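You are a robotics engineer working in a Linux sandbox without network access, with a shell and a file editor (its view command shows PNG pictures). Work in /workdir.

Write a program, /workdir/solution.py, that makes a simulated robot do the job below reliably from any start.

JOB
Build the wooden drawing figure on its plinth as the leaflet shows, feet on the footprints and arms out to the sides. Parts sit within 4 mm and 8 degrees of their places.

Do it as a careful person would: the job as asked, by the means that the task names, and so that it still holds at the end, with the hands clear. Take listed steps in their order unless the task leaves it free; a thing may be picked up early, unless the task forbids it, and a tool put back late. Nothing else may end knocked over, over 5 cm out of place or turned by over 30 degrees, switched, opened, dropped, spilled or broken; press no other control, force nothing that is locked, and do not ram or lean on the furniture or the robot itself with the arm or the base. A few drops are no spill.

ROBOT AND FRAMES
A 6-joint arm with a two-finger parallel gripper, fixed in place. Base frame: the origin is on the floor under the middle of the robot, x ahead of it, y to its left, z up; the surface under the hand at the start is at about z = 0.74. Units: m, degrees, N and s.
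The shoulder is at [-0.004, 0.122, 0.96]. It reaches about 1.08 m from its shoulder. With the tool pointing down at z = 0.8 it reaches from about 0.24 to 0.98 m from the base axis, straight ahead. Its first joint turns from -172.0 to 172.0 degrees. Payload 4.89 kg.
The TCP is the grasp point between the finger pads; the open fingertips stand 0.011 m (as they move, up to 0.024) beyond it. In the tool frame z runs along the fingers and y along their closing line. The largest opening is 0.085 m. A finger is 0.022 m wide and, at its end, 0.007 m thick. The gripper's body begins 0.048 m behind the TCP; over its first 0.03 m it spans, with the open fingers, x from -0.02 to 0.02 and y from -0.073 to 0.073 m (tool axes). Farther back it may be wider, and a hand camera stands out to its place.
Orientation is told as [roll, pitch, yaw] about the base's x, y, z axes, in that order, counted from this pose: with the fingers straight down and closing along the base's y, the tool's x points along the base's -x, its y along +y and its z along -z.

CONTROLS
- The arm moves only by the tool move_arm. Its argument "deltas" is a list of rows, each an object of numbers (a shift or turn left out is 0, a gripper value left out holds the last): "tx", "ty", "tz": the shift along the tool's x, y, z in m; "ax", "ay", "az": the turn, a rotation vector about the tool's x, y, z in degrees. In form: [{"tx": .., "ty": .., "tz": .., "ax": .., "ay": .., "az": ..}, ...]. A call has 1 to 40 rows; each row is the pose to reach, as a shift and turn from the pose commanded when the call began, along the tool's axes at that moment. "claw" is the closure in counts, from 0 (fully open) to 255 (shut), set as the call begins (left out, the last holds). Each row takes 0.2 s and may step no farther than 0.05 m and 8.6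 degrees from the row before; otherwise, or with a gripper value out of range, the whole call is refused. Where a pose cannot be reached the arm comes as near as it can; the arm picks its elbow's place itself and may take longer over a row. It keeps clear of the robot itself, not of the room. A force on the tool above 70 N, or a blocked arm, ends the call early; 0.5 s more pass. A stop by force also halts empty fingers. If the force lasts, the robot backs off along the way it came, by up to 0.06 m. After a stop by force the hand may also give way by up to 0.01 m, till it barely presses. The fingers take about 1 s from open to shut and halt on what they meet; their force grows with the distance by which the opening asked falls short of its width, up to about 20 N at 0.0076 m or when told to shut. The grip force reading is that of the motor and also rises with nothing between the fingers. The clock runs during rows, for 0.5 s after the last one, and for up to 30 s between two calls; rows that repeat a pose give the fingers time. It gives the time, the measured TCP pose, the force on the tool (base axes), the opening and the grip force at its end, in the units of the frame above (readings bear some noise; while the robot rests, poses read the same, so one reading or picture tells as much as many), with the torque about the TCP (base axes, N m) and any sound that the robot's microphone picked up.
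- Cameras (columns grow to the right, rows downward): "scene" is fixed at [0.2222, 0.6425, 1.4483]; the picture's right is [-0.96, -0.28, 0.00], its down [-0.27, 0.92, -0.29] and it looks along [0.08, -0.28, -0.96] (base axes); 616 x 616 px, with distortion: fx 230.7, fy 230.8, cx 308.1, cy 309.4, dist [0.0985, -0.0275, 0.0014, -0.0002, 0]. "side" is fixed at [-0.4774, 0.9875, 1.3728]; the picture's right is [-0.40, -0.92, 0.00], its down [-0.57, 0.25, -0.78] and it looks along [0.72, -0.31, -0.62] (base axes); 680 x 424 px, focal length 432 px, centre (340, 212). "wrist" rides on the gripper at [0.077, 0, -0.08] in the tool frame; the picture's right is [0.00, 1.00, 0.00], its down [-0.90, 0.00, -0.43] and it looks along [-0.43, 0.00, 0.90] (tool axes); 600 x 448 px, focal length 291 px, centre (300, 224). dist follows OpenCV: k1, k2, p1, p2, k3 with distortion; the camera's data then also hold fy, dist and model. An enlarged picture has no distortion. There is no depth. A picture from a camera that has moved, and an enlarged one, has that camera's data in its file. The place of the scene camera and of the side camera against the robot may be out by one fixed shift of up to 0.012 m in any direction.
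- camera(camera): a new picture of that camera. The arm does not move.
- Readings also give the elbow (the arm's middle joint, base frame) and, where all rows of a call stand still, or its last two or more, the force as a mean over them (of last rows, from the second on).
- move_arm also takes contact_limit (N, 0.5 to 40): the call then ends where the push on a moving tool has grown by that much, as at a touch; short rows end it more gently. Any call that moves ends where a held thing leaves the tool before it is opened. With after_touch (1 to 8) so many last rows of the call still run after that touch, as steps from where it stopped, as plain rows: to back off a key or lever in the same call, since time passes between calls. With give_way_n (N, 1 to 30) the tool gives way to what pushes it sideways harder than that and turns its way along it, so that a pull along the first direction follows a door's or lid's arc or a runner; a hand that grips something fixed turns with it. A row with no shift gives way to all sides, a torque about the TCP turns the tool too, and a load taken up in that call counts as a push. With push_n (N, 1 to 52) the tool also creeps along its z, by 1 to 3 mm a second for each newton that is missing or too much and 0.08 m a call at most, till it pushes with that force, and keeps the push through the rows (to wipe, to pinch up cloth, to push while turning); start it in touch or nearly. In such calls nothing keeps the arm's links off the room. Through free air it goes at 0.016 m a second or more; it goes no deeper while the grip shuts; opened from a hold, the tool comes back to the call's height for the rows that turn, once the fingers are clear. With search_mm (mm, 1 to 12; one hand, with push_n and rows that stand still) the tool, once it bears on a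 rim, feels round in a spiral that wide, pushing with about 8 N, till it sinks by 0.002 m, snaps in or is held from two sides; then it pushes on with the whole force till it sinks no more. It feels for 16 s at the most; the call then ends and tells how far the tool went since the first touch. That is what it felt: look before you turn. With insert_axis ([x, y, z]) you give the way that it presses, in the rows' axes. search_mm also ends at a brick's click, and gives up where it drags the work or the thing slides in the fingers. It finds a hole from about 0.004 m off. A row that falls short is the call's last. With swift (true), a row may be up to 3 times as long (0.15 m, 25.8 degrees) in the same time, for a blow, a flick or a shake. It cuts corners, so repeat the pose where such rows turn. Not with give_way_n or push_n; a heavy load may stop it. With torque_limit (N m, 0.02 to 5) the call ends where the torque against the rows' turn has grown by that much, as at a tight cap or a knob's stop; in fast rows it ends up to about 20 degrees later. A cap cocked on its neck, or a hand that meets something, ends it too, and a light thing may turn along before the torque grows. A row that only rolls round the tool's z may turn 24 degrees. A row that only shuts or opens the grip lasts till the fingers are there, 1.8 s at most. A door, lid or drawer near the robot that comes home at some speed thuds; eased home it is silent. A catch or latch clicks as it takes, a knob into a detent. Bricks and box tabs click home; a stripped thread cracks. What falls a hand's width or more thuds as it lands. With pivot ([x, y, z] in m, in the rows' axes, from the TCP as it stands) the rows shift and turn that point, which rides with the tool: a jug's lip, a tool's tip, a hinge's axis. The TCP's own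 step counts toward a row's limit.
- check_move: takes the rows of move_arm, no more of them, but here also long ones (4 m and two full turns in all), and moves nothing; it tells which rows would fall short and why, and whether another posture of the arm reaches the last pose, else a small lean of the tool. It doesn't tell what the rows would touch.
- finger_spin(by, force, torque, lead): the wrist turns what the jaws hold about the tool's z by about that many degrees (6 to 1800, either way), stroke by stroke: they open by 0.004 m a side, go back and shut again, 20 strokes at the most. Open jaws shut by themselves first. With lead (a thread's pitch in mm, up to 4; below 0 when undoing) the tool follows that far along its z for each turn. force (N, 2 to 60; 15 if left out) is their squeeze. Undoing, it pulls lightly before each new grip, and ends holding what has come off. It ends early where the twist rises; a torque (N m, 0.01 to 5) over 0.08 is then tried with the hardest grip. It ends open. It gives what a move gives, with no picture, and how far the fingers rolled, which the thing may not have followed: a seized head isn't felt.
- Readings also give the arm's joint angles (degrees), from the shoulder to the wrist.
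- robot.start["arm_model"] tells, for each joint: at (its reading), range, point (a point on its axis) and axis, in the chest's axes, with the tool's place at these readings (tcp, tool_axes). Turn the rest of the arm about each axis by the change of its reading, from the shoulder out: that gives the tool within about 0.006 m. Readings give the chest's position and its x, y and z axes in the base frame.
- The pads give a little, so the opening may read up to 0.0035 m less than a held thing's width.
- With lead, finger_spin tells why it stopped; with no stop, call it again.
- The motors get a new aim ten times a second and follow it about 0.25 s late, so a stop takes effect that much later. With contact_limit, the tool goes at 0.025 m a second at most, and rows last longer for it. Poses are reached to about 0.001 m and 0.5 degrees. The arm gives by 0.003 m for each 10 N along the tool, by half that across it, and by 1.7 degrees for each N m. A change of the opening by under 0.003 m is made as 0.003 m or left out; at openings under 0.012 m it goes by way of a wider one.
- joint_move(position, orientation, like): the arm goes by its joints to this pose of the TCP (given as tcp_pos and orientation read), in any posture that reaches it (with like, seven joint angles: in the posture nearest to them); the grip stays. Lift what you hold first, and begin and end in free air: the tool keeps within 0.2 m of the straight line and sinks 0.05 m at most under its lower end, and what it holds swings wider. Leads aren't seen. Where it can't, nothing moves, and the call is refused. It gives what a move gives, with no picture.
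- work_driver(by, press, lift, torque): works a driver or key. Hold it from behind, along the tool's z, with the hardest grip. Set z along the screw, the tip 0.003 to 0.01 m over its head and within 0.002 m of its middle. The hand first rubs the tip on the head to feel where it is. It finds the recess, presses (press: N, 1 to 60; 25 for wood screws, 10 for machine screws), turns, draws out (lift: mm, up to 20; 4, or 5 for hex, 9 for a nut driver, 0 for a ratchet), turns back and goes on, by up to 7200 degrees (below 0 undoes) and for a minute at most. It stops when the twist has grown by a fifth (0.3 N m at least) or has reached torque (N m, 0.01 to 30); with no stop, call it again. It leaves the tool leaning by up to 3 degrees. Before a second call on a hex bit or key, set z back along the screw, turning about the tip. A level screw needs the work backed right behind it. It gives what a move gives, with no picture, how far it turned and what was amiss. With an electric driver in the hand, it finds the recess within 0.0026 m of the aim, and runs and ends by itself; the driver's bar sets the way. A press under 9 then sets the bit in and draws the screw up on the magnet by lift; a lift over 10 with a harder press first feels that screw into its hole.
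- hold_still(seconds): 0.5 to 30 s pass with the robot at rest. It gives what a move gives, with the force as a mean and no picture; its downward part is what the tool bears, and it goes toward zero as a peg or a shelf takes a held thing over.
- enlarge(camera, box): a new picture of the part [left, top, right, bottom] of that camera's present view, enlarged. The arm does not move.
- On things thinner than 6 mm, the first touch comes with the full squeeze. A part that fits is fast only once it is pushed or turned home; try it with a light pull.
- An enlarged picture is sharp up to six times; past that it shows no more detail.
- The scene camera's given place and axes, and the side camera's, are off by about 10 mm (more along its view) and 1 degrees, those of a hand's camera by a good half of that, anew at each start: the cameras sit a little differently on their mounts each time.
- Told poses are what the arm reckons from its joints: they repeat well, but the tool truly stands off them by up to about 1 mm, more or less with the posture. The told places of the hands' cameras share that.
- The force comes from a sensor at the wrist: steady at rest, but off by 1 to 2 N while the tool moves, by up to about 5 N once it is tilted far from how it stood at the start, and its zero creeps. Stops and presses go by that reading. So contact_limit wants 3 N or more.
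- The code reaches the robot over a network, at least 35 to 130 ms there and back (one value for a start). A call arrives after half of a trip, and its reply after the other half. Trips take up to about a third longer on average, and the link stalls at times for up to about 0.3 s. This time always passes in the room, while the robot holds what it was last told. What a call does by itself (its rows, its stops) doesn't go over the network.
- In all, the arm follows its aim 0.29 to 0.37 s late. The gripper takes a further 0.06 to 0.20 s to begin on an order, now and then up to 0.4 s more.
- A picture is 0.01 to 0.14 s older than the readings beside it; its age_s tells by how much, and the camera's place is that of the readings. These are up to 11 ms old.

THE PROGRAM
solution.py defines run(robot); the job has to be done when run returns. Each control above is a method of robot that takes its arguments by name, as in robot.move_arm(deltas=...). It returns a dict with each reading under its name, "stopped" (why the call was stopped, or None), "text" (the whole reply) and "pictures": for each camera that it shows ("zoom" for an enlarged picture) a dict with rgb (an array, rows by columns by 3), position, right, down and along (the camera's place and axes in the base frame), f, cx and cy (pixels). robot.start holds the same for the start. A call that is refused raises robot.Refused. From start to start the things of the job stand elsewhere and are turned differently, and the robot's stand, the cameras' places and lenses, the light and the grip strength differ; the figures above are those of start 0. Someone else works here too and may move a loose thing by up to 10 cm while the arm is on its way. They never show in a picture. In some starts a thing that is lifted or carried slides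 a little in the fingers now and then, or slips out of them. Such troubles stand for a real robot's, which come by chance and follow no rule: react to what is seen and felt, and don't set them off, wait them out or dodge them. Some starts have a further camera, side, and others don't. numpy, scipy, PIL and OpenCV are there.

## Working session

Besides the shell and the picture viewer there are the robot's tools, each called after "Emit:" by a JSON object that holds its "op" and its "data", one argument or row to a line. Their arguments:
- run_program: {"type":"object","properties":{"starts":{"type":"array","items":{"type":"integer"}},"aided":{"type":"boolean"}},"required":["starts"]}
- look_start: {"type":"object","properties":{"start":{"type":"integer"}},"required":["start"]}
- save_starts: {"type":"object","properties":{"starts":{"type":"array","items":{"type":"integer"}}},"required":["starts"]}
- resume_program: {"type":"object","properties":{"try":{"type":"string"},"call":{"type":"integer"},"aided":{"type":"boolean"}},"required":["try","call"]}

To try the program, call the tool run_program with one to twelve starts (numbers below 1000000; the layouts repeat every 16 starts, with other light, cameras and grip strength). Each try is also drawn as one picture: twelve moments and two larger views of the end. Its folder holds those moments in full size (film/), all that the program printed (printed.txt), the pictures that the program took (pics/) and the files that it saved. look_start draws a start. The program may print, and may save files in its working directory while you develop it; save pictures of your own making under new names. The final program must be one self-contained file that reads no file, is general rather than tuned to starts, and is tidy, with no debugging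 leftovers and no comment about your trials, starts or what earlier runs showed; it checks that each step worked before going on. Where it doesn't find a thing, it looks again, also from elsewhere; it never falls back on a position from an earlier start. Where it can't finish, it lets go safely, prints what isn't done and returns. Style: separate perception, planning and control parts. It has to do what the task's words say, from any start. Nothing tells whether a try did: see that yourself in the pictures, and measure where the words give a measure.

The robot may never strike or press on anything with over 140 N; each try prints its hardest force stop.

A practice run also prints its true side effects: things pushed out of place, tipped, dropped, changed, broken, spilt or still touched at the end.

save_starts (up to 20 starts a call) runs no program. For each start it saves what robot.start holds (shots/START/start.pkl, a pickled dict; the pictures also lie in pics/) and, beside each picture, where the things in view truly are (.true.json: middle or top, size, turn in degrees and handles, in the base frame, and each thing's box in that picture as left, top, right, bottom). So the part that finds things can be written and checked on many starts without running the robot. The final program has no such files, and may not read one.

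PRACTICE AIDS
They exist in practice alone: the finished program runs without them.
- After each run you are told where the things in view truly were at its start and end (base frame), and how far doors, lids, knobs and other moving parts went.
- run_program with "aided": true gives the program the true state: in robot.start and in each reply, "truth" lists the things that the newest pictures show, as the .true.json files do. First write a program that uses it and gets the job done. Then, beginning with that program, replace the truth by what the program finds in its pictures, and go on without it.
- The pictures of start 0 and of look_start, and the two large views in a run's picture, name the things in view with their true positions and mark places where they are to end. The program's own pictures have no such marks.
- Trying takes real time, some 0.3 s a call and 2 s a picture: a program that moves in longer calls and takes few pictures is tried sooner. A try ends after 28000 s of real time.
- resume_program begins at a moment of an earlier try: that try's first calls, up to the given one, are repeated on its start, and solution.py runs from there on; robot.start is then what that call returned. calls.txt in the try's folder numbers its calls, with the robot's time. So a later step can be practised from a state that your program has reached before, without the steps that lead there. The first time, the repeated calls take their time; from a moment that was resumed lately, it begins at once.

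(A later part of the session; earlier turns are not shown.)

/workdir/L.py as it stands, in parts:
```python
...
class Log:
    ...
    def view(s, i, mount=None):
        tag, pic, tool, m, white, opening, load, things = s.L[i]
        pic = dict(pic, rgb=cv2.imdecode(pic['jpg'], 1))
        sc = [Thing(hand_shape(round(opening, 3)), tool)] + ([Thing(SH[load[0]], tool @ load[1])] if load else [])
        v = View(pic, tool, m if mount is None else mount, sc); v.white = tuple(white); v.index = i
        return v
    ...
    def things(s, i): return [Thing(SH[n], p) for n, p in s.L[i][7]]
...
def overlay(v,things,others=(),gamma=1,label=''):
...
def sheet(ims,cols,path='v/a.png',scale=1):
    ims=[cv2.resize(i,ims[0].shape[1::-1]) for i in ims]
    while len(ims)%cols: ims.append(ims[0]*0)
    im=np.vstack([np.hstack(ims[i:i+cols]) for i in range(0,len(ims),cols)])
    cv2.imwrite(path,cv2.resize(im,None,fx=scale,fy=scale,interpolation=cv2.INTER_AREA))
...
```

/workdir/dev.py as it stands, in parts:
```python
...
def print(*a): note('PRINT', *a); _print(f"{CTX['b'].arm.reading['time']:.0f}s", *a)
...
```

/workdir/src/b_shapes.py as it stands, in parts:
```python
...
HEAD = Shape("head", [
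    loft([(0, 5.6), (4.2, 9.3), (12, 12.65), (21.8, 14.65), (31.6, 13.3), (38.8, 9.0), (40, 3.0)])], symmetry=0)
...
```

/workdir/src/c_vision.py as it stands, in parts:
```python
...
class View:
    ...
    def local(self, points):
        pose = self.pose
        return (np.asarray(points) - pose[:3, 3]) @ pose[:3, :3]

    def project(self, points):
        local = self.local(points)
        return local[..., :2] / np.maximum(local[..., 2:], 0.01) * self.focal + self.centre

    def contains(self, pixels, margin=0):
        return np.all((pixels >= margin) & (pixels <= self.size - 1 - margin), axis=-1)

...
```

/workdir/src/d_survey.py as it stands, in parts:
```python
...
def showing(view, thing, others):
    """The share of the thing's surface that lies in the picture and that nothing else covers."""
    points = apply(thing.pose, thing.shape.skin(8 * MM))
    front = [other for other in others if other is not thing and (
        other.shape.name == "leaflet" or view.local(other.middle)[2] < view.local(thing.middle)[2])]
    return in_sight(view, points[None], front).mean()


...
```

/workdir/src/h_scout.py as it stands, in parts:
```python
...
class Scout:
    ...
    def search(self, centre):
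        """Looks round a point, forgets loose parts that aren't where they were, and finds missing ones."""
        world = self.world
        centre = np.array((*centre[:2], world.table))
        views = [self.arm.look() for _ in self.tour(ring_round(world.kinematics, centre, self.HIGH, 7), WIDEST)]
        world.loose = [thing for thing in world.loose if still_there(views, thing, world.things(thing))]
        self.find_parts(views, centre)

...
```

Emit:
{"op": "run_program", "data": {
  "starts": [114,117,119,120,121]
}}

```text
start 114: the program ran to its end; ended at 1010 s after 522 calls; force stops 0; side effects: none; picture: runs/023_start114/film.png
truly, at the start (base frame, m): wooden foot middle [0.041, 0.722, 0.757], turned 25.0 degrees; wooden foot middle [0.096, 0.747, 0.757], turned 64.0 degrees; wooden shin middle [0.372, 0.806, 0.775], turned 144.0 degrees; wooden shin middle [0.447, 0.433, 0.775], turned -38.0 degrees; wooden thigh middle [0.53, 0.609, 0.779], turned -170.0 degrees; wooden thigh middle [0.395, 0.732, 0.779], turned 119.0 degrees; wooden pelvis middle [0.094, 0.646, 0.767], turned -162.0 degrees; wooden chest middle [0.252, 0.865, 0.779], turned 96.0 degrees; wooden head middle [0.387, 0.503, 0.76], turned 23.0 degrees; wooden upper arm middle [0.472, 0.704, 0.753], turned 29.0 degrees; wooden upper arm middle [0.233, 0.54, 0.753], turned 172.0 degrees; wooden forearm middle [0.435, 0.547, 0.787], turned -45.0 degrees; wooden forearm middle [0.515, 0.552, 0.787], turned -45.0 degrees; peg board middle [0.438, 0.586, 0.751], turned -45.0 degrees
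truly, at the end (base frame, m): wooden foot middle [0.26, 0.72, 0.777], turned -45.0 degrees; wooden foot middle [0.281, 0.698, 0.777], turned -45.0 degrees; wooden shin middle [0.268, 0.727, 0.818], turned -172.0 degrees; wooden shin middle [0.288, 0.705, 0.818], turned -66.0 degrees; wooden thigh middle [0.268, 0.727, 0.882], turned -155.0 degrees; wooden thigh middle [0.288, 0.705, 0.882], turned 179.0 degrees; wooden pelvis middle [0.278, 0.716, 0.938], turned -48.0 degrees; wooden chest middle [0.278, 0.715, 0.993], turned 135.0 degrees; wooden head middle [0.278, 0.716, 1.042], turned 127.0 degrees; wooden upper arm middle [0.235, 0.759, 1.002], turned 134.0 degrees; wooden upper arm middle [0.322, 0.672, 1.002], turned -45.0 degrees; wooden forearm middle [0.214, 0.781, 1.036], turned 135.0 degrees; wooden forearm middle [0.344, 0.65, 1.036], turned 135.0 degrees
565s The right upper arm has slid in the fingers.
700s Trouble: the upper arm slipped out of the fingers.
1010s The figure is built.

start 117: the program ran to its end; ended at 790 s after 417 calls; force stops 0; side effects: none; picture: runs/023_start117/film.png
truly, at the start (base frame, m): wooden foot middle [0.328, 0.806, 0.757], turned 57.0 degrees; wooden foot middle [0.195, 0.568, 0.757], turned 75.0 degrees; wooden shin middle [0.462, 0.74, 0.775], turned 66.0 degrees; wooden shin middle [0.607, 0.556, 0.775], turned -137.0 degrees; wooden thigh middle [0.307, 0.522, 0.779], turned 118.0 degrees; wooden thigh middle [0.492, 0.414, 0.779], turned -73.0 degrees; wooden pelvis middle [0.396, 0.755, 0.767], turned -149.0 degrees; wooden chest middle [0.193, 0.931, 0.779], turned -5.0 degrees; wooden head middle [0.113, 0.839, 0.76], turned 20.0 degrees; wooden upper arm middle [0.088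, 0.662, 0.753], turned -168.0 degrees; wooden upper arm middle [0.324, 0.423, 0.753], turned -140.0 degrees; wooden forearm middle [0.452, 0.551, 0.787], turned -42.0 degrees; wooden forearm middle [0.531, 0.56, 0.787], turned -42.0 degrees; peg board middle [0.452, 0.591, 0.751], turned -42.0 degrees
truly, at the end (base frame, m): wooden foot middle [0.26, 0.72, 0.777], turned -46.0 degrees; wooden foot middle [0.281, 0.698, 0.777], turned -45.0 degrees; wooden shin middle [0.288, 0.705, 0.818], turned 152.0 degrees; wooden shin middle [0.267, 0.727, 0.818], turned 29.0 degrees; wooden thigh middle [0.288, 0.705, 0.882], turned 163.0 degrees; wooden thigh middle [0.267, 0.727, 0.882], turned 107.0 degrees; wooden pelvis middle [0.278, 0.716, 0.938], turned -46.0 degrees; wooden chest middle [0.278, 0.716, 0.993], turned -45.0 degrees; wooden head middle [0.278, 0.715, 1.042], turned 95.0 degrees; wooden upper arm middle [0.235, 0.759, 1.002], turned 135.0 degrees; wooden upper arm middle [0.321, 0.672, 1.002], turned -46.0 degrees; wooden forearm middle [0.213, 0.781, 1.036], turned -45.0 degrees; wooden forearm middle [0.342, 0.65, 1.037], turned 135.0 degrees
790s The figure is built.

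start 119: the program ran to its end; ended at 840 s after 465 calls; force stops 0; side effects: none; picture: runs/023_start119/film.png
truly, at the start (base frame, m): wooden foot middle [0.097, 0.591, 0.757], turned 54.0 degrees; wooden foot middle [-0.002, 0.761, 0.757], turned -1.0 degrees; wooden shin middle [0.137, 0.791, 0.775], turned 89.0 degrees; wooden shin middle [0.259, 0.536, 0.787], turned 68.0 degrees; wooden thigh middle [0.514, 0.459, 0.779], turned 133.0 degrees; wooden thigh middle [0.441, 0.575, 0.779], turned 135.0 degrees; wooden pelvis middle [0.247, 0.758, 0.767], turned -46.0 degrees; wooden chest middle [-0.017, 0.594, 0.779], turned -38.0 degrees; wooden head middle [0.198, 0.815, 0.76], turned -26.0 degrees; wooden upper arm middle [0.329, 0.678, 0.753], turned -6.0 degrees; wooden upper arm middle [0.424, 0.316, 0.753], turned 51.0 degrees; wooden forearm middle [0.345, 0.46, 0.787], turned -36.0 degrees; wooden forearm middle [0.423, 0.477, 0.787], turned -36.0 degrees; peg board middle [0.342, 0.5, 0.751], turned -36.0 degrees
truly, at the end (base frame, m): wooden foot middle [0.211, 0.628, 0.777], turned -44.0 degrees; wooden foot middle [0.19, 0.649, 0.777], turned -45.0 degrees; wooden shin middle [0.218, 0.635, 0.818], turned 44.0 degrees; wooden shin middle [0.197, 0.656, 0.818], turned 7.0 degrees; wooden thigh middle [0.218, 0.635, 0.882], turned 118.0 degrees; wooden thigh middle [0.196, 0.656, 0.882], turned -180.0 degrees; wooden pelvis middle [0.208, 0.646, 0.938], turned 135.0 degrees; wooden chest middle [0.208, 0.646, 0.993], turned 135.0 degrees; wooden head middle [0.208, 0.646, 1.042], turned -117.0 degrees; wooden upper arm middle [0.251, 0.602, 1.002], turned -46.0 degrees; wooden upper arm middle [0.164, 0.69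, 1.002], turned 134.0 degrees; wooden forearm middle [0.143, 0.711, 1.036], turned 134.0 degrees; wooden forearm middle [0.272, 0.58, 1.036], turned 134.0 degrees; peg board middle [0.342, 0.5, 0.751], turned -36.0 degrees; figure plinth middle [0.201, 0.64, 0.755], turned -45.0 degrees
130s Trouble: the foot is not where it was.
580s Trouble: the head may not sit on its peg.
840s The figure is built.

start 120: the program ran to its end; ended at 739 s after 412 calls; force stops 0; side effects: none; picture: runs/023_start120/film.png
truly, at the start (base frame, m): wooden foot middle [0.613, 0.681, 0.757], turned 5.0 degrees; wooden foot middle [0.788, 0.486, 0.757], turned 164.0 degrees; wooden shin middle [0.748, 0.344, 0.775], turned -89.0 degrees; wooden shin middle [0.478, 0.49, 0.775], turned -129.0 degrees; wooden thigh middle [0.77, 0.248, 0.779], turned -141.0 degrees; wooden thigh middle [0.652, 0.083, 0.779], turned 38.0 degrees; wooden pelvis middle [0.536, 0.351, 0.767], turned 63.0 degrees; wooden chest middle [0.398, 0.623, 0.779], turned -166.0 degrees; wooden head middle [0.679, 0.255, 0.772], turned 130.0 degrees; wooden upper arm middle [0.464, 0.423, 0.753], turned 15.0 degrees; wooden upper arm middle [0.591, 0.606, 0.753], turned 41.0 degrees; wooden forearm middle [0.635, 0.199, 0.787], turned -92.0 degrees; wooden forearm middle [0.693, 0.143, 0.787], turned -92.0 degrees; peg board middle [0.666, 0.224, 0.751], turned -92.0 degrees
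truly, at the end (base frame, m): wooden foot middle [0.643, 0.475, 0.777], turned -91.0 degrees; wooden foot middle [0.643, 0.445, 0.777], turned -89.0 degrees; wooden shin middle [0.653, 0.445, 0.818], turned -89.0 degrees; wooden shin middle [0.652, 0.475, 0.818], turned -130.0 degrees; wooden thigh middle [0.653, 0.475, 0.882], turned -5.0 degrees; wooden thigh middle [0.653, 0.445, 0.882], turned -81.0 degrees; wooden pelvis middle [0.652, 0.46, 0.938], turned 91.0 degrees; wooden chest middle [0.652, 0.459, 0.993], turned 90.0 degrees; wooden head middle [0.652, 0.46, 1.042], turned -65.0 degrees; wooden upper arm middle [0.653, 0.521, 1.002], turned 90.0 degrees; wooden upper arm middle [0.652, 0.398, 1.002], turned -90.0 degrees; wooden forearm middle [0.652, 0.367, 1.036], turned 91.0 degrees; wooden forearm middle [0.653, 0.552, 1.036], turned -89.0 degrees
738s The figure is built.

start 121: the program ran to its end; ended at 870 s after 463 calls; force stops 0; side effects: none; picture: runs/023_start121/film.png
truly, at the start (base frame, m): wooden foot middle [0.134, 0.927, 0.757], turned -108.0 degrees; wooden foot middle [0.07, 0.813, 0.757], turned 119.0 degrees; wooden shin middle [0.188, 0.624, 0.775], turned 57.0 degrees; wooden shin middle [0.237, 0.842, 0.775], turned -76.0 degrees; wooden thigh middle [0.344, 0.48, 0.779], turned 169.0 degrees; wooden thigh middle [0.172, 0.542, 0.779], turned 1.0 degrees; wooden pelvis middle [0.043, 0.674, 0.767], turned -108.0 degrees; wooden chest middle [-0.031, 0.875, 0.779], turned 15.0 degrees; wooden head middle [0.104, 0.641, 0.76], turned -12.0 degrees; wooden upper arm middle [0.423, 0.675, 0.753], turned -80.0 degrees; wooden upper arm middle [0.129, 0.481, 0.753], turned -134.0 degrees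; wooden forearm middle [0.329, 0.582, 0.787], turned -45.0 degrees; wooden forearm middle [0.409, 0.587, 0.787], turned -45.0 degrees
truly, at the end (base frame, m): wooden foot middle [0.175, 0.734, 0.777], turned -45.0 degrees; wooden foot middle [0.154, 0.755, 0.777], turned -45.0 degrees; wooden shin middle [0.182, 0.741, 0.818], turned -18.0 degrees; wooden shin middle [0.161, 0.762, 0.818], turned 59.0 degrees; wooden thigh middle [0.182, 0.741, 0.882], turned -10.0 degrees; wooden thigh middle [0.161, 0.762, 0.882], turned -13.0 degrees; wooden pelvis middle [0.172, 0.752, 0.938], turned 135.0 degrees; wooden chest middle [0.172, 0.751, 0.993], turned -46.0 degrees; wooden head middle [0.172, 0.751, 1.042], turned 109.0 degrees; wooden upper arm middle [0.216, 0.707, 1.002], turned -45.0 degrees; wooden upper arm middle [0.128, 0.794, 1.002], turned 140.0 degrees; wooden forearm middle [0.237, 0.686, 1.036], turned -45.0 degrees; wooden forearm middle [0.105, 0.814, 1.036], turned -45.0 degrees
489s Trouble: the head is not where it was.
870s The figure is built.
```

```bash
cd /workdir; grep -E "=====|PRINT|SLID|STOP|SHORT|REVIEW|search|RSS|gone|found|OTHERW" runs/023_start114/notes.txt | cut -c1-200 | tail -32; echo; grep -A100 "===== right upper" runs/023_start121/notes.txt | cut -c1-190
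```

```text
[99|62] ===== right foot [0.04 0.72 0.75] cost 0.39 lean 0 -> 0 w 0.042100000000000005 to [0.27 0.73 0.76]
[167|70] ===== left foot [0.09 0.75 0.75] cost 0.64 lean 0 -> 0 w 0.042100000000000005 to [0.29 0.71 0.76]
[214|79] ===== right shin [0.37 0.81 0.77] cost 0.00 lean 0 -> 0 w 0.0183 to [0.27 0.73 0.78]
[256|88] ===== left shin [0.45 0.43 0.77] cost 0.02 lean 0 -> 0 w 0.0183 to [0.29 0.7  0.78]
[304|97] ===== right thigh [0.53 0.61 0.78] cost 0.00 lean 0 -> 0 w 0.024 to [0.27 0.73 0.84]
[348|106] ===== left thigh [0.39 0.73 0.78] cost 0.11 lean 0 -> 0 w 0.024 to [0.29 0.7  0.84]
[393|115] ===== pelvis [0.09 0.65 0.76] cost 0.12 lean 0 -> 0 w 0.032600000000000004 to [0.28 0.72 0.91]
[435|124] ===== chest [0.25 0.87 0.77] cost 0.47 lean 0 -> 0 w 0.0332 to [0.28 0.72 0.95]
[481|133] ===== head [0.39 0.5  0.76] cost 0.00 lean 0 -> 0 w 0.0293 to [0.28 0.72 1.02]
[530|142] ===== right upper arm [0.23 0.54 0.75] cost 0.41 lean 0 -> 0 w 0.016100000000000003 to [0.25 0.74 0.99]
[565|149]   SLID 148 [-0.13  0.08 -1.82] rv [ 7.9  -1.1   0.52] 0.91 139
[565|149] PRINT The right upper arm has slid in the fingers.
[582|150] ===== right upper arm [0.47 0.7  0.75] cost 0.50 lean 0 -> 0 w 0.016100000000000003 to [0.25 0.74 0.99]
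[639|159] ===== stage upper arm [0.1  0.79 0.75] cost 3.51 lean 10 -> 10 w 0.0692 to [0.13 0.74 0.74]
[664|164]   SLID 163 [-0.2  -0.11 -0.66] rv [-0.94 -3.29 -0.04] 0.67 210
[670|164]   STOP stopped in row 14: the force on the tool changed by as much  [] 0.0696 [ 63.7 813.7 760.1] [ 0.39 -1.    3.87]
[675|164] ===== left upper arm [0.06 0.81 0.75] cost 2.13 lean 10 -> 4 w 0.016100000000000003 to [0.3  0.69 0.99]
[700|168]   STOP stopped in row 24: the held thing left the tool; the command ['heard: thud'] 0.0 [ 154.7  755.4 1123.8] [-0.6 -0.6 -0.6]
[700|168] PRINT Trouble: the upper arm slipped out of the fingers.
[700|168] REVIEW [0.15 0.76 1.12]
[733|176] search [0.27 0.71 0.74]
[767|186] found ['upper arm~']
[767|186] found []
[767|186] ===== stage upper arm [0.11 0.8  0.75] cost 3.64 lean 10 -> 10 w 0.0692 to [0.11 0.77 0.75]
[793|190]   SLID 189 [-0.61  0.39  0.91] rv [-0.04 -2.73  0.36] 0.76 187
[799|190]   STOP stopped in row 12: the force on the tool changed by as much  [] 0.0691 [103.5 747.8 762.8] [ 0.2 -1.2  0.6]
[804|190] ===== stage upper arm [0.1  0.75 0.75] cost 9.42 lean 58 -> 25 w 0.0692 to [0.06 0.79 0.75]
[849|195] ===== left upper arm [0.1  0.79 0.75] cost 2.31 lean 10 -> 15 w 0.016100000000000003 to [0.3  0.69 1.  ]
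[894|204] ===== right forearm [0.43 0.55 0.78] cost 0.87 lean 10 -> 4 w 0.009000000000000001 to [0.22 0.78 1.  ]
[945|213] ===== left forearm [0.51 0.55 0.78] cost 0.13 lean 0 -> 5 w 0.009000000000000001 to [0.34 0.65 1.  ]
[1010|225] PRINT The figure is built.
[1010|225] RSS 464 cpu 164

[659|166] ===== right upper arm [0.13 0.48 0.75] cost 0.41 lean 0 -> 0 w 0.016100000000000003 to [0.15 0.78 0.99]
[666|168]   locate [166, 167] upper arm [-0.17  0.06  1.15] [ 0.   -0.14  0.15] 0.81 0.88
[669|170]   locate [166, 167, 169] upper arm [ 0.08  0.05 -0.1 ] [ 0.   -0.01  0.06] 0.83 0.89
[674|170]   grip True 0.016 0.0161 F [-0.47  0.43  0.16]
[691|172]   fig [170, 171] chest state [ 0.03 -0.23  0.07] off [0.15 0.8  0.9 ] rv [ 0.3   0.01 -0.62] 0.81 292
[691|172]   fig [170, 171] head state [0. 0. 0.] off [0.16 0.45 0.9 ] rv [ 0.17 -0.19 -0.38] 0.0 0
[694|173]   held 172 [0.23 0.51 0.04] rv [-0.13 -0.1  -0.26] 0.77 139
[698|173]   INSERT err [-0.31  0.09  0.44] dF tool [-0.52 -0.04 -0.51]
[698|173]   release F [ 0.55  0.36 -0.09]
[706|175]   fig [173, 174] chest state [-0.12 -0.3   0.17] off [0.28 0.5  1.  ] rv [ 0.56 -5.67 -0.28] 0.93 166
[706|175]   fig [173, 174] head state [0. 0. 0.] off [-6.31 -0.13  0.67] rv [ 0.41 -5.87 -0.05] 0.0 0
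[706|175]   fig [173, 174] right upper arm state [-0.08 -0.14  0.05] off [ 3.18 -0.18 -2.69] rv [ 0.32 10.83  2.83] 0.74 436
[706|175] ===== left upper arm [0.42 0.68 0.75] cost 1.38 lean 0 -> 5 w 0.016100000000000003 to [0.19 0.73 1.  ]
[716|177]   locate [175, 176] upper arm [ 0.23 -0.55  0.58] [ 0.03 -0.33  0.12] 0.82 0.89
[720|179]   locate [175, 176, 178] upper arm [ 0.02 -0.03 -0.06] [ 0.   -0.01  0.06] 0.84 0.86
[725|179]   grip True 0.016 0.0161 F [0.13 0.06 0.44]
[740|181]   fig [179, 180] chest state [-0.3   0.53  0.43] off [-0.31  0.66  1.26] rv [ 0.56 -5.89 -0.09] 0.82 286
[740|181]   fig [179, 180] head state [0. 0. 0.] off [-7.15  0.02  0.91] rv [ 0.41 -6.09  0.14] 0.0 0
[740|181]   fig [179, 180] right upper arm state [0. 0. 0.] off [ 3.93 -0.38 -2.63] rv [ 0.32 11.05  3.02] 0.0 0
[743|182]   held 181 [ 0.    0.13 -0.21] rv [ 0.76 -0.34 -0.39] 0.75 139
[747|182]   INSERT err [ 0.27 -0.69 -0.01] dF tool [ 0.08  0.22 -0.38]
[747|182]   release F [0.52 0.74 0.04]
[754|184]   fig [182, 183] chest state [ 0.15 -0.17 -0.11] off [-0.07  0.65  0.72] rv [ 0.5  -0.68 -0.22] 0.85 169
[754|184]   fig [182, 183] head state [0. 0. 0.] off [-0.86  0.07  0.71] rv [ 0.37 -0.88  0.02] 0.0 0
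[754|184]   fig [182, 183] right upper arm state [0. 0. 0.] off [ 0.51 -0.47  0.29] rv [0.24 5.84 2.93] 1.0 3
[754|184]   fig [182, 183] left upper arm state [-0.38  0.02  0.01] off [-0.8  -0.07  1.17] rv [-0.2   6.22 -0.13] 0.78 447
[754|184] ===== right forearm [0.41 0.59 0.78] cost 1.50 lean 10 -> 4 w 0.009000000000000001 to [0.11 0.81 1.  ]
[770|186]   locate [184, 185] forearm [-0.65 -0.5   0.7 ] [-0.16  0.17 -3.15] 1.0 1.0
[775|188]   locate [184, 185, 187] forearm [-0.07  0.04 -0.07] [-0.    0.   -0.07] 0.95 0.98
[780|188]   grip True 0.0083 0.009 F [0.45 0.4  0.03]
[795|190]   fig [188, 189] chest state [-0.35  0.02  0.15] off [-0.33  0.41  0.98] rv [-0.22 -0.3  -0.26] 0.84 144
[795|190]   fig [188, 189] head state [0. 0. 0.] off [-0.68  0.68  0.98] rv [-0.36 -0.5  -0.02] 0.0 0
[795|190]   fig [188, 189] right upper arm state [ 0.25 -0.46  0.16] off [ 0.03 -0.57  0.95] rv [0.8  5.04 4.21] 0.67 410
[795|190]   fig [188, 189] left upper arm state [0. 0. 0.] off [-0.53  0.4   1.17] rv [-0.92  6.6  -0.22] 0.0 0
[797|191]   held 190 [ 0.03 -0.4   0.03] rv [-0.2  -0.02  0.04] 0.91 52
[801|191]   INSERT err [-0.3   0.39  0.42] dF tool [-0.04  0.19 -0.33]
[801|191]   release F [0.3  0.19 0.37]
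[809|193]   fig [191, 192] chest state [ 0.23 -0.13 -0.12] off [-0.08  0.48  0.71] rv [-0.24  0.64  0.74] 0.74 186
[809|193]   fig [191, 192] head state [-0.01  0.07 -0.02] off [0.61 0.81 0.69] rv [-0.43  0.3   0.98] 0.86 22
[809|193]   fig [191, 192] right upper arm state [0.57 0.01 0.08] off [-0.73 -0.6   1.19] rv [2.33 8.19 4.68] 0.71 311
[809|193]   fig [191, 192] left upper arm state [0. 0. 0.] off [0.33 1.11 0.31] rv [-1.    7.53  0.79] 0.0 6
[809|193]   fig [191, 192] right forearm state [-0.21  0.   -0.17] off [-0.96 -3.31 -6.33] rv [-0.51 -6.95 -0.73] 0.7 202
[809|193] ===== left forearm [0.33 0.58 0.78] cost 0.19 lean 0 -> 7 w 0.009000000000000001 to [0.24 0.69 1.  ]
[820|195]   locate [193, 194] forearm [ 0.31 -0.34  1.66] [-0.05 -0.04  7.48] 0.99 0.99
[825|197]   locate [193, 194, 196] forearm [ 0.01  0.1  -0.03] [ 0.   -0.    0.06] 0.97 0.99
[830|197]   grip True 0.0083 0.009 F [0.26 0.6  0.41]
[840|199]   fig [197, 198] chest state [ 0.73 -0.42  0.17] off [0.73 0.7  1.  ] rv [ 0.43 -0.7  -0.32] 0.88 188
[840|199]   fig [197, 198] head state [0. 0. 0.] off [-0.09  0.21  0.99] rv [ 0.23 -1.04 -0.08] 0.0 0
[840|199]   fig [197, 198] right upper arm state [0. 0. 0.] off [-0.28 -0.63  0.55] rv [1.79 9.54 3.55] 0.0 0
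[840|199]   fig [197, 198] left upper arm state [-0.08  0.03  0.14] off [0.19 0.19 1.57] rv [-0.46  5.36 -0.44] 0.79 421
[840|199]   fig [197, 198] right forearm state [0. 0. 0.] off [-1.52 -2.24 -8.06] rv [ 0.1  -8.28 -1.84] 0.0 0
[842|200]   held 199 [-0.04 -0.08  0.02] rv [ 0.04 -0.19  0.32] 0.66 67
[846|200]   INSERT err [ 0.34 -0.4  -0.4 ] dF tool [ 0.16 -0.14 -0.3 ]
[846|200]   release F [ 0.69 -0.23  0.11]
[854|202]   fig [200, 201] chest state [-0.51  0.36 -0.02] off [0.11 0.59 0.81] rv [ 0.15 -0.22 -0.66] 0.77 280
[854|202]   fig [200, 201] head state [ 0.36 -0.02 -0.21] off [0.13 0.66 0.6 ] rv [-0.12 -0.6  -0.42] 0.94 90
[854|202]   fig [200, 201] right upper arm state [0. 0. 0.] off [ 0.03 -0.91  0.67] rv [2.08 9.04 3.24] 0.0 0
[854|202]   fig [200, 201] left upper arm state [-0.09 -0.07  0.03] off [-0.04 -0.03  0.99] rv [-0.22  6.85 -0.06] 0.74 312
[854|202]   fig [200, 201] right forearm state [0. 0. 0.] off [-1.78 -1.61 -7.49] rv [-0.2  -7.8  -2.16] 0.0 0
[854|202]   fig [200, 201] left forearm state [0.22 0.04 0.02] off [ 1.58  0.15 -5.19] rv [0.31 5.78 1.14] 0.8 213
[865|205]   fig [202, 203, 204] chest state [-0.54 -0.15 -0.64] off [-0.17  0.11  0.19] rv [-0.24 -0.01 -0.64] 0.82 620
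[865|205]   fig [202, 203, 204] head state [ 0.02  0.   -0.57] off [-0.17  0.4  -0.38] rv [ 0.14 -0.17 -0.4 ] 0.81 329
[865|205]   fig [202, 203, 204] right upper arm state [ 0.01 -0.12 -0.17] off [ 0.08 -0.59  0.02] rv [0.03 6.48 3.44] 0.65 433
[865|205]   fig [202, 203, 204] left upper arm state [-0.04  0.54  0.  ] off [-0.59  0.21  0.2 ] rv [-0.39  6.77  0.1 ] 0.64 419
[865|205]   fig [202, 203, 204] right forearm state [-0.47 -0.35 -0.4 ] off [-1.52 -3.08 -6.25] rv [ 0.33 -6.6  -5.58] 0.67 301
[865|205]   fig [202, 203, 204] left forearm state [-0.1  -0.28 -0.04] off [ 1.02  0.12 -5.96] rv [-0.08  6.9   3.63] 0.68 292
[870|205] PRINT The figure is built.
[870|205] RSS 472 cpu 144
```

```bash
cd /workdir && grep -B8 -A8 "not where" runs/023_start119/notes.txt | cut -c1-190; grep -B8 -A8 "may not" runs/023_start119/notes.txt | cut -c1-190;  grep -B3 -A12 "not where" runs/023_start121/notes.txt | cut -c1-190
```

```text
[93|62] ident [27, 48, 60] [0.26 0.54] shin:0.78 forearm:0.28 foot~:0.16
[93|62] ident [28, 43, 57] [0.42 0.48] forearm:0.67 shin:0.20
[93|62] ident [29, 39, 49] [0.14 0.79] shin:0.63 forearm:0.24 foot~:0.15
[93|62] ident [30, 50, 61] [0.35 0.46] forearm:0.81 shin:0.19 foot~:0.13
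[93|62] found ['pelvis', 'chest', 'head', 'foot', 'foot', 'thigh', 'thigh', 'upper arm', 'upper arm', 'shin', 'forearm', 'shin', 'forearm']
[93|62] found []
[93|62] ===== right foot [0.1  0.59 0.75] cost 0.40 lean 0 -> 0 w 0.042100000000000005 to [0.2  0.66 0.76]
[130|64]   locate [62, 63] foot [-0.   -0.07 -0.  ] [-0.   -0.    0.05] 0.0 0.0
[130|64] PRINT Trouble: the foot is not where it was.
[130|64] REVIEW [0.16 0.6  0.81]
[147|68]   fig [65, 66, 67] right foot state [0. 0. 0.] off [0. 0. 0.] rv [-0.  0.  0.] 0.05 386
[147|68] search [0.2  0.64 0.74]
[188|78] ident [75, 76, 77] [0.04 0.53] foot:0.53
[188|78] found ['foot']
[188|78] found []
[188|78] ===== right foot [-0.    0.76  0.75] cost 0.40 lean 0 -> 0 w 0.042100000000000005 to [0.2  0.66 0.76]
[195|80]   locate [78, 79] foot [ 0.74 -0.95  0.36] [-0.11  0.15  0.38] 0.92 0.94
[553|153]   locate [149, 150, 152] head [ 0.05 -0.08 -0.05] [ 0. -0.  0.] 0.92 1.0
[558|153]   grip True 0.0288 0.0293 F [-0.13 -0.42  0.78]
[568|155]   fig [153, 154] chest state [ 0.49 -0.3  -0.8 ] off [0.12 1.09 0.53] rv [ 0.16 -0.42 -0.08] 0.68 925
[570|156]   held 155 [ 0.15 -0.19  0.06] rv [0.13 0.09 0.  ] 0.87 91
[573|156]   INSERT err [ 0.03  0.39 -0.16] dF tool [ 0.72  0.2  -0.65]
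[573|156]   release F [0.19 0.8  0.95]
[580|158]   fig [156, 157] chest state [ 0.74  1.59 -0.54] off [-0.48  2.74  0.78] rv [2.69 0.33 0.05] 0.78 269
[580|158]   fig [156, 157] head state [0. 0. 0.] off [-0.09 -0.39  0.71] rv [2.69 0.33 0.13] 0.16 227
[580|158] PRINT Trouble: the head may not sit on its peg.
[580|158] REVIEW [0.22 0.58 1.1 ]
[595|162]   fig [159, 160, 161] chest state [-1.09 -1.68 -0.72] off [-0.05  0.78  0.61] rv [-0.01  0.09 -0.04] 0.85 947
[595|162]   fig [159, 160, 161] head state [ 0.08  0.1  -0.39] off [0.04 0.9  0.21] rv [-0.05 -0.24  0.06] 0.9 334
[595|162] search [0.2  0.64 0.74]
[619|169] found []
[619|169] ===== right upper arm [0.42 0.31 0.75] cost 0.94 lean 0 -> 0 w 0.016100000000000003 to [0.18 0.67 0.99]
[635|171]   locate [169, 170] upper arm [1.46 0.14 1.03] [ 0.03 -0.25  0.02] 0.9 0.93
[638|172]   locate [169, 170, 171] upper arm [-0.05  0.    0.05] [ 0.   -0.01  0.  ] 0.9 0.93
[478|133]   fig [131, 132] chest state [-0.19  0.01  0.33] off [-0.54  0.68  1.16] rv [-0.12  0.31 -0.34] 0.77 907
[478|133] ===== head [0.1  0.64 0.76] cost 0.01 lean 0 -> 0 w 0.0293 to [0.17 0.75 1.02]
[489|135]   locate [133, 134] head [ 0.3  -0.44 -0.01] [0. 0. 0.] 0.0 0.0
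[489|135] PRINT Trouble: the head is not where it was.
[489|135] REVIEW [0.16 0.64 0.83]
[512|140]   fig [137, 138, 139] chest state [ 0.07 -0.76 -0.04] off [0.04 0.19 0.79] rv [-0.62  0.21 -0.28] 0.66 955
[512|140]   fig [137, 138, 139] head state [0. 0. 0.] off [0.29 0.91 0.78] rv [-0.62  0.21  0.07] 0.1 332
[521|143]   fig [140, 141, 142] chest state [ 0.33  0.15 -0.65] off [0.17 0.53 0.19] rv [-0.35  0.01 -0.39] 0.68 1168
[521|143] search [0.17 0.75 0.74]
[558|153] ident [150, 151, 152] [0.06 0.69] head~:0.56
[558|153] found ['head~']
[558|153] found []
[558|153] ===== stage head [0.06 0.69 0.76] cost 3.70 lean 20 -> 61 w 0.0293 to [-0.01  0.8   0.74]
[567|155]   locate [153, 154] head [ 0.58 -0.32  0.91] [-0.   -0.99 -0.06] 0.84 0.85
[573|156]   locate [153, 154, 155] head [0.02 0.01 0.  ] [-0.    0.15 -0.04] 0.86 0.88
[578|156]   grip True 0.0291 0.0293 F [0.67 0.86 0.94]
```

```bash
cd /workdir && ls runs/023_start121 runs/023_start121/film; cat runs/023_start121/printed.txt | head; cat > q.py <<'E'
from L import *
g=Log('023_start121'); ims=[]
H=[t for t in g.things(100) if t.shape is HEAD][0]
for i in range(62,137):
    v=g.view(i)
    if v.contains(v.project(H.middle),10) and v.local(H.middle)[2]>.05 and showing(v,H,g.things(i)[:1])>.5:
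        print(i,g.L[i][0]); ims.append(overlay(v,[H],label=i))
sheet(ims[-6:],3,scale=.7)
E
python3 q.py; grep "=====" runs/023_start121/notes.txt | cut -c1-60
```

```text
runs/023_start121:
calls.txt
film
film.png
log.pkl
notes.txt
pics
printed.txt
solution.py

runs/023_start121/film:
00_0s.png
01_27s.png
02_54s.png
03_139s.png
04_173s.png
05_217s.png
06_272s.png
07_339s.png
08_428s.png
09_589s.png
10_725s.png
11_870s.png
489s Trouble: the head is not where it was.
870s The figure is built.
65 views_from/views_round/aim
66 views_from/views_round/aim
99 take/carry_out/work_on
117 take/carry_out/work_on
119 views_from/views_round/aim
121 check_grasp/fit_on/carry_out
122 views_from/views_round/fit_on
128 views_from/views_round/aim
130 check_grasp/fit_on/carry_out
131 views_from/views_round/fit_on
133 views_from/views_round/take
134 views_from/views_round/take
135 views_from/check_plinth/review
136 views_from/check_plinth/review
[103|62] ===== right foot [0.07 0.81 0.75] cost 0.40 lean 0 
[177|70] ===== left foot [0.13 0.93 0.75] cost 1.85 lean 10 
[217|79] ===== right shin [0.24 0.84 0.77] cost 0.00 lean 0 
[259|88] ===== left shin [0.19 0.62 0.77] cost 0.00 lean 0 -
[305|97] ===== right thigh [0.17 0.54 0.78] cost 0.00 lean 0
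[347|106] ===== left thigh [0.34 0.48 0.78] cost 0.01 lean 0
[393|115] ===== pelvis [0.04 0.67 0.76] cost 0.13 lean 0 -> 
[436|124] ===== chest [-0.03  0.88  0.77] cost 0.02 lean 0 -
[478|133] ===== head [0.1  0.64 0.76] cost 0.01 lean 0 -> 0 
[558|153] ===== stage head [0.06 0.69 0.76] cost 3.70 lean 2
[596|157] ===== head [-0.01  0.8   0.76] cost 1.01 lean 10 -
[659|166] ===== right upper arm [0.13 0.48 0.75] cost 0.41 l
[706|175] ===== left upper arm [0.42 0.68 0.75] cost 1.38 le
[754|184] ===== right forearm [0.41 0.59 0.78] cost 1.50 lea
[809|193] ===== left forearm [0.33 0.58 0.78] cost 0.19 lean
```

View /workdir/v/a.png

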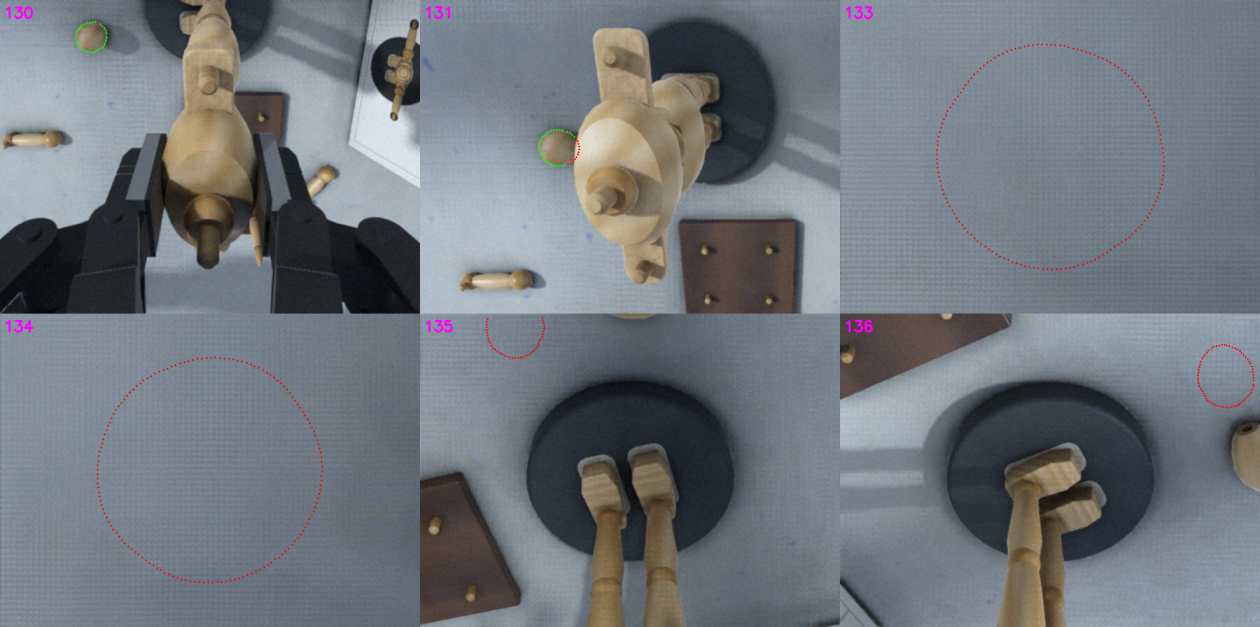

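```bash
cd /workdir && python3 - <<'E'
import glob,re,numpy as np,collections
for f in sorted(glob.glob('/workdir/runs/02[123]*/notes.txt')):
    D=collections.defaultdict(list)
    for l in open(f):
        m=re.search(r'fig \[([\d, ]+)\] (.*) state \[(.*?)\] off \[(.*?)\] rv \[(.*?)\] ([\d.]+) (\d+)',l)
        if m and 'upper' in m[2] and int(m[7])>150: D[m[2]].append('%.1f%s'%(float(m[5].split()[2]),'*' if m[1].count(',')==2 else ''))
        if m and 'upper' in m[2]: D[m[2]+'tilt']=[m[5].split()[1]]
    print(f.split('/')[3],' | '.join(k[0]+' '+' '.join(v[-6:]) for k,v in D.items()))
E
```

```text
021_start112 r 0.6 0.7 0.7 0.4* | r 6.05 | l 0.1 -0.1 0.0 0.8* | l 6.04
021_start118 r -0.1 -0.8* -0.6* -0.1 -1.1 -1.7* | r 6.27 | l 0.4* -0.4 -0.2 -0.1 -0.8 0.8* | l 6.45
021_start122 r 0.1 0.5 0.8 -0.2* | r 5.92 | l 0.4 0.5 0.5 0.5 0.4 1.8* | l 6.78
021_start124 r -0.3* -0.2* -0.3* -0.1* -0.1* -0.3* | r 6.26 | l 0.1* 0.1* 0.1* 0.0* -0.1* 0.0* | l 5.19
022_start113 r -0.5 0.3* 0.2* 0.4 0.1 -0.1* | r 5.64 | l -0.7* -1.4 -0.9 -1.4 -0.3* | l 5.93
022_start115 
022_start116 r 0.6 1.1 1.3 1.1* | r 6.26 | l 1.9 2.2 1.8 2.9* | l 6.35
022_start140 r -0.6 -0.1 0.4 0.5 -0.2* | r 5.17 | l 1.2 0.2 0.7 1.6* | l 6.21
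023_start114 r -0.2 0.0* -0.2* -0.2 -0.6 -1.2* | r 5.77 | l -0.0* 0.0 -0.2 -0.4 1.0* | l 6.19
023_start117 r -0.4 -0.3 -0.0 -1.1* | r 6.3 | l -1.1 -0.7 -1.0 -0.5* | l 5.56
023_start119 r -0.3 -0.1 -0.6 -0.9* | r 5.65 | l -1.1 -1.1 -1.1 -0.1* | l 6.15
023_start120 r 0.1 -0.3 -0.0 -0.3* | r 5.79 | l -0.5 -0.2 -0.5 0.8* | l 5.33
023_start121 r 2.8 4.2 4.7 3.4* | r 6.48 | l -0.1 -0.4 -0.1 0.1* | l 6.77
```

```bash
cd /workdir && cat res.py; grep "=====" runs/023_start120/notes.txt | cut -c1-60 | tail -6; grep -n "" runs/023_start120/calls.txt | sed -n 1,6p | cut -c1-200
```

```text
# ---------------- resume harness (not part of the final program) ----------------
RUN, IDX = '019_start96', 204
SH = {s.name: s for s in (FOOT, SHIN, THIGH, PELVIS, CHEST, HEAD, UPPER_ARM, FOREARM, PLINTH)}
def _restore(r, b, robot):
    w = b.world; m = _misc; e = _L[IDX]
    w.table, w.fixed, w.spots, w.top = m['table'], m['fixed'], m['spots'], m['top']
    T = [Thing(SH[n], p) for n, p in e[7]]; P = T[0].pose
    for st in w.steps:
        for t in T:
            if t.shape is st.shape and np.linalg.norm(t.pose[:3, 3] - st.drawn(P)[:3, 3]) < .012 and not st.thing: st.thing = t; T.remove(t); break
    w.loose = T; b.arm.mount, b.arm.white = e[3], tuple(e[4])
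    w.leaflet = [l for l in [find_leaflet(w.fixed[w.fixed[:, 2] > w.table + .03][::5], w.table)] if l]
_wrap(Builder, '__init__', _restore)
_run3 = run
def run(robot):
    global _L, _misc
    _L, start, _misc = pickle.load(open(f'/workdir/runs/{RUN}/log.pkl', 'rb'))
    _print(list(robot.start))
    s = dict(robot.hold_still(seconds=.5)); s.update(start); s['pictures'] = robot.camera(camera='wrist')['pictures']
    robot.start = s
    _run3(robot)
[435|130] ===== chest [0.4  0.62 0.77] cost 0.00 lean 0 -> 0
[479|139] ===== head [0.68 0.26 0.77] cost 0.01 lean 0 -> 0 
[526|148] ===== right upper arm [0.46 0.42 0.75] cost 0.55 l
[581|157] ===== left upper arm [0.59 0.61 0.75] cost 3.40 le
[627|166] ===== right forearm [0.69 0.14 0.78] cost 1.30 lea
[675|175] ===== left forearm [0.64 0.2  0.78] cost 0.14 lean
1:1 1.7 s move_arm
2:2 3.0 s move_arm
3:3 4.3 s move_arm
4:4 4.4 s enlarge
5:5 4.6 s enlarge
6:6 10.2 s move_arm
```

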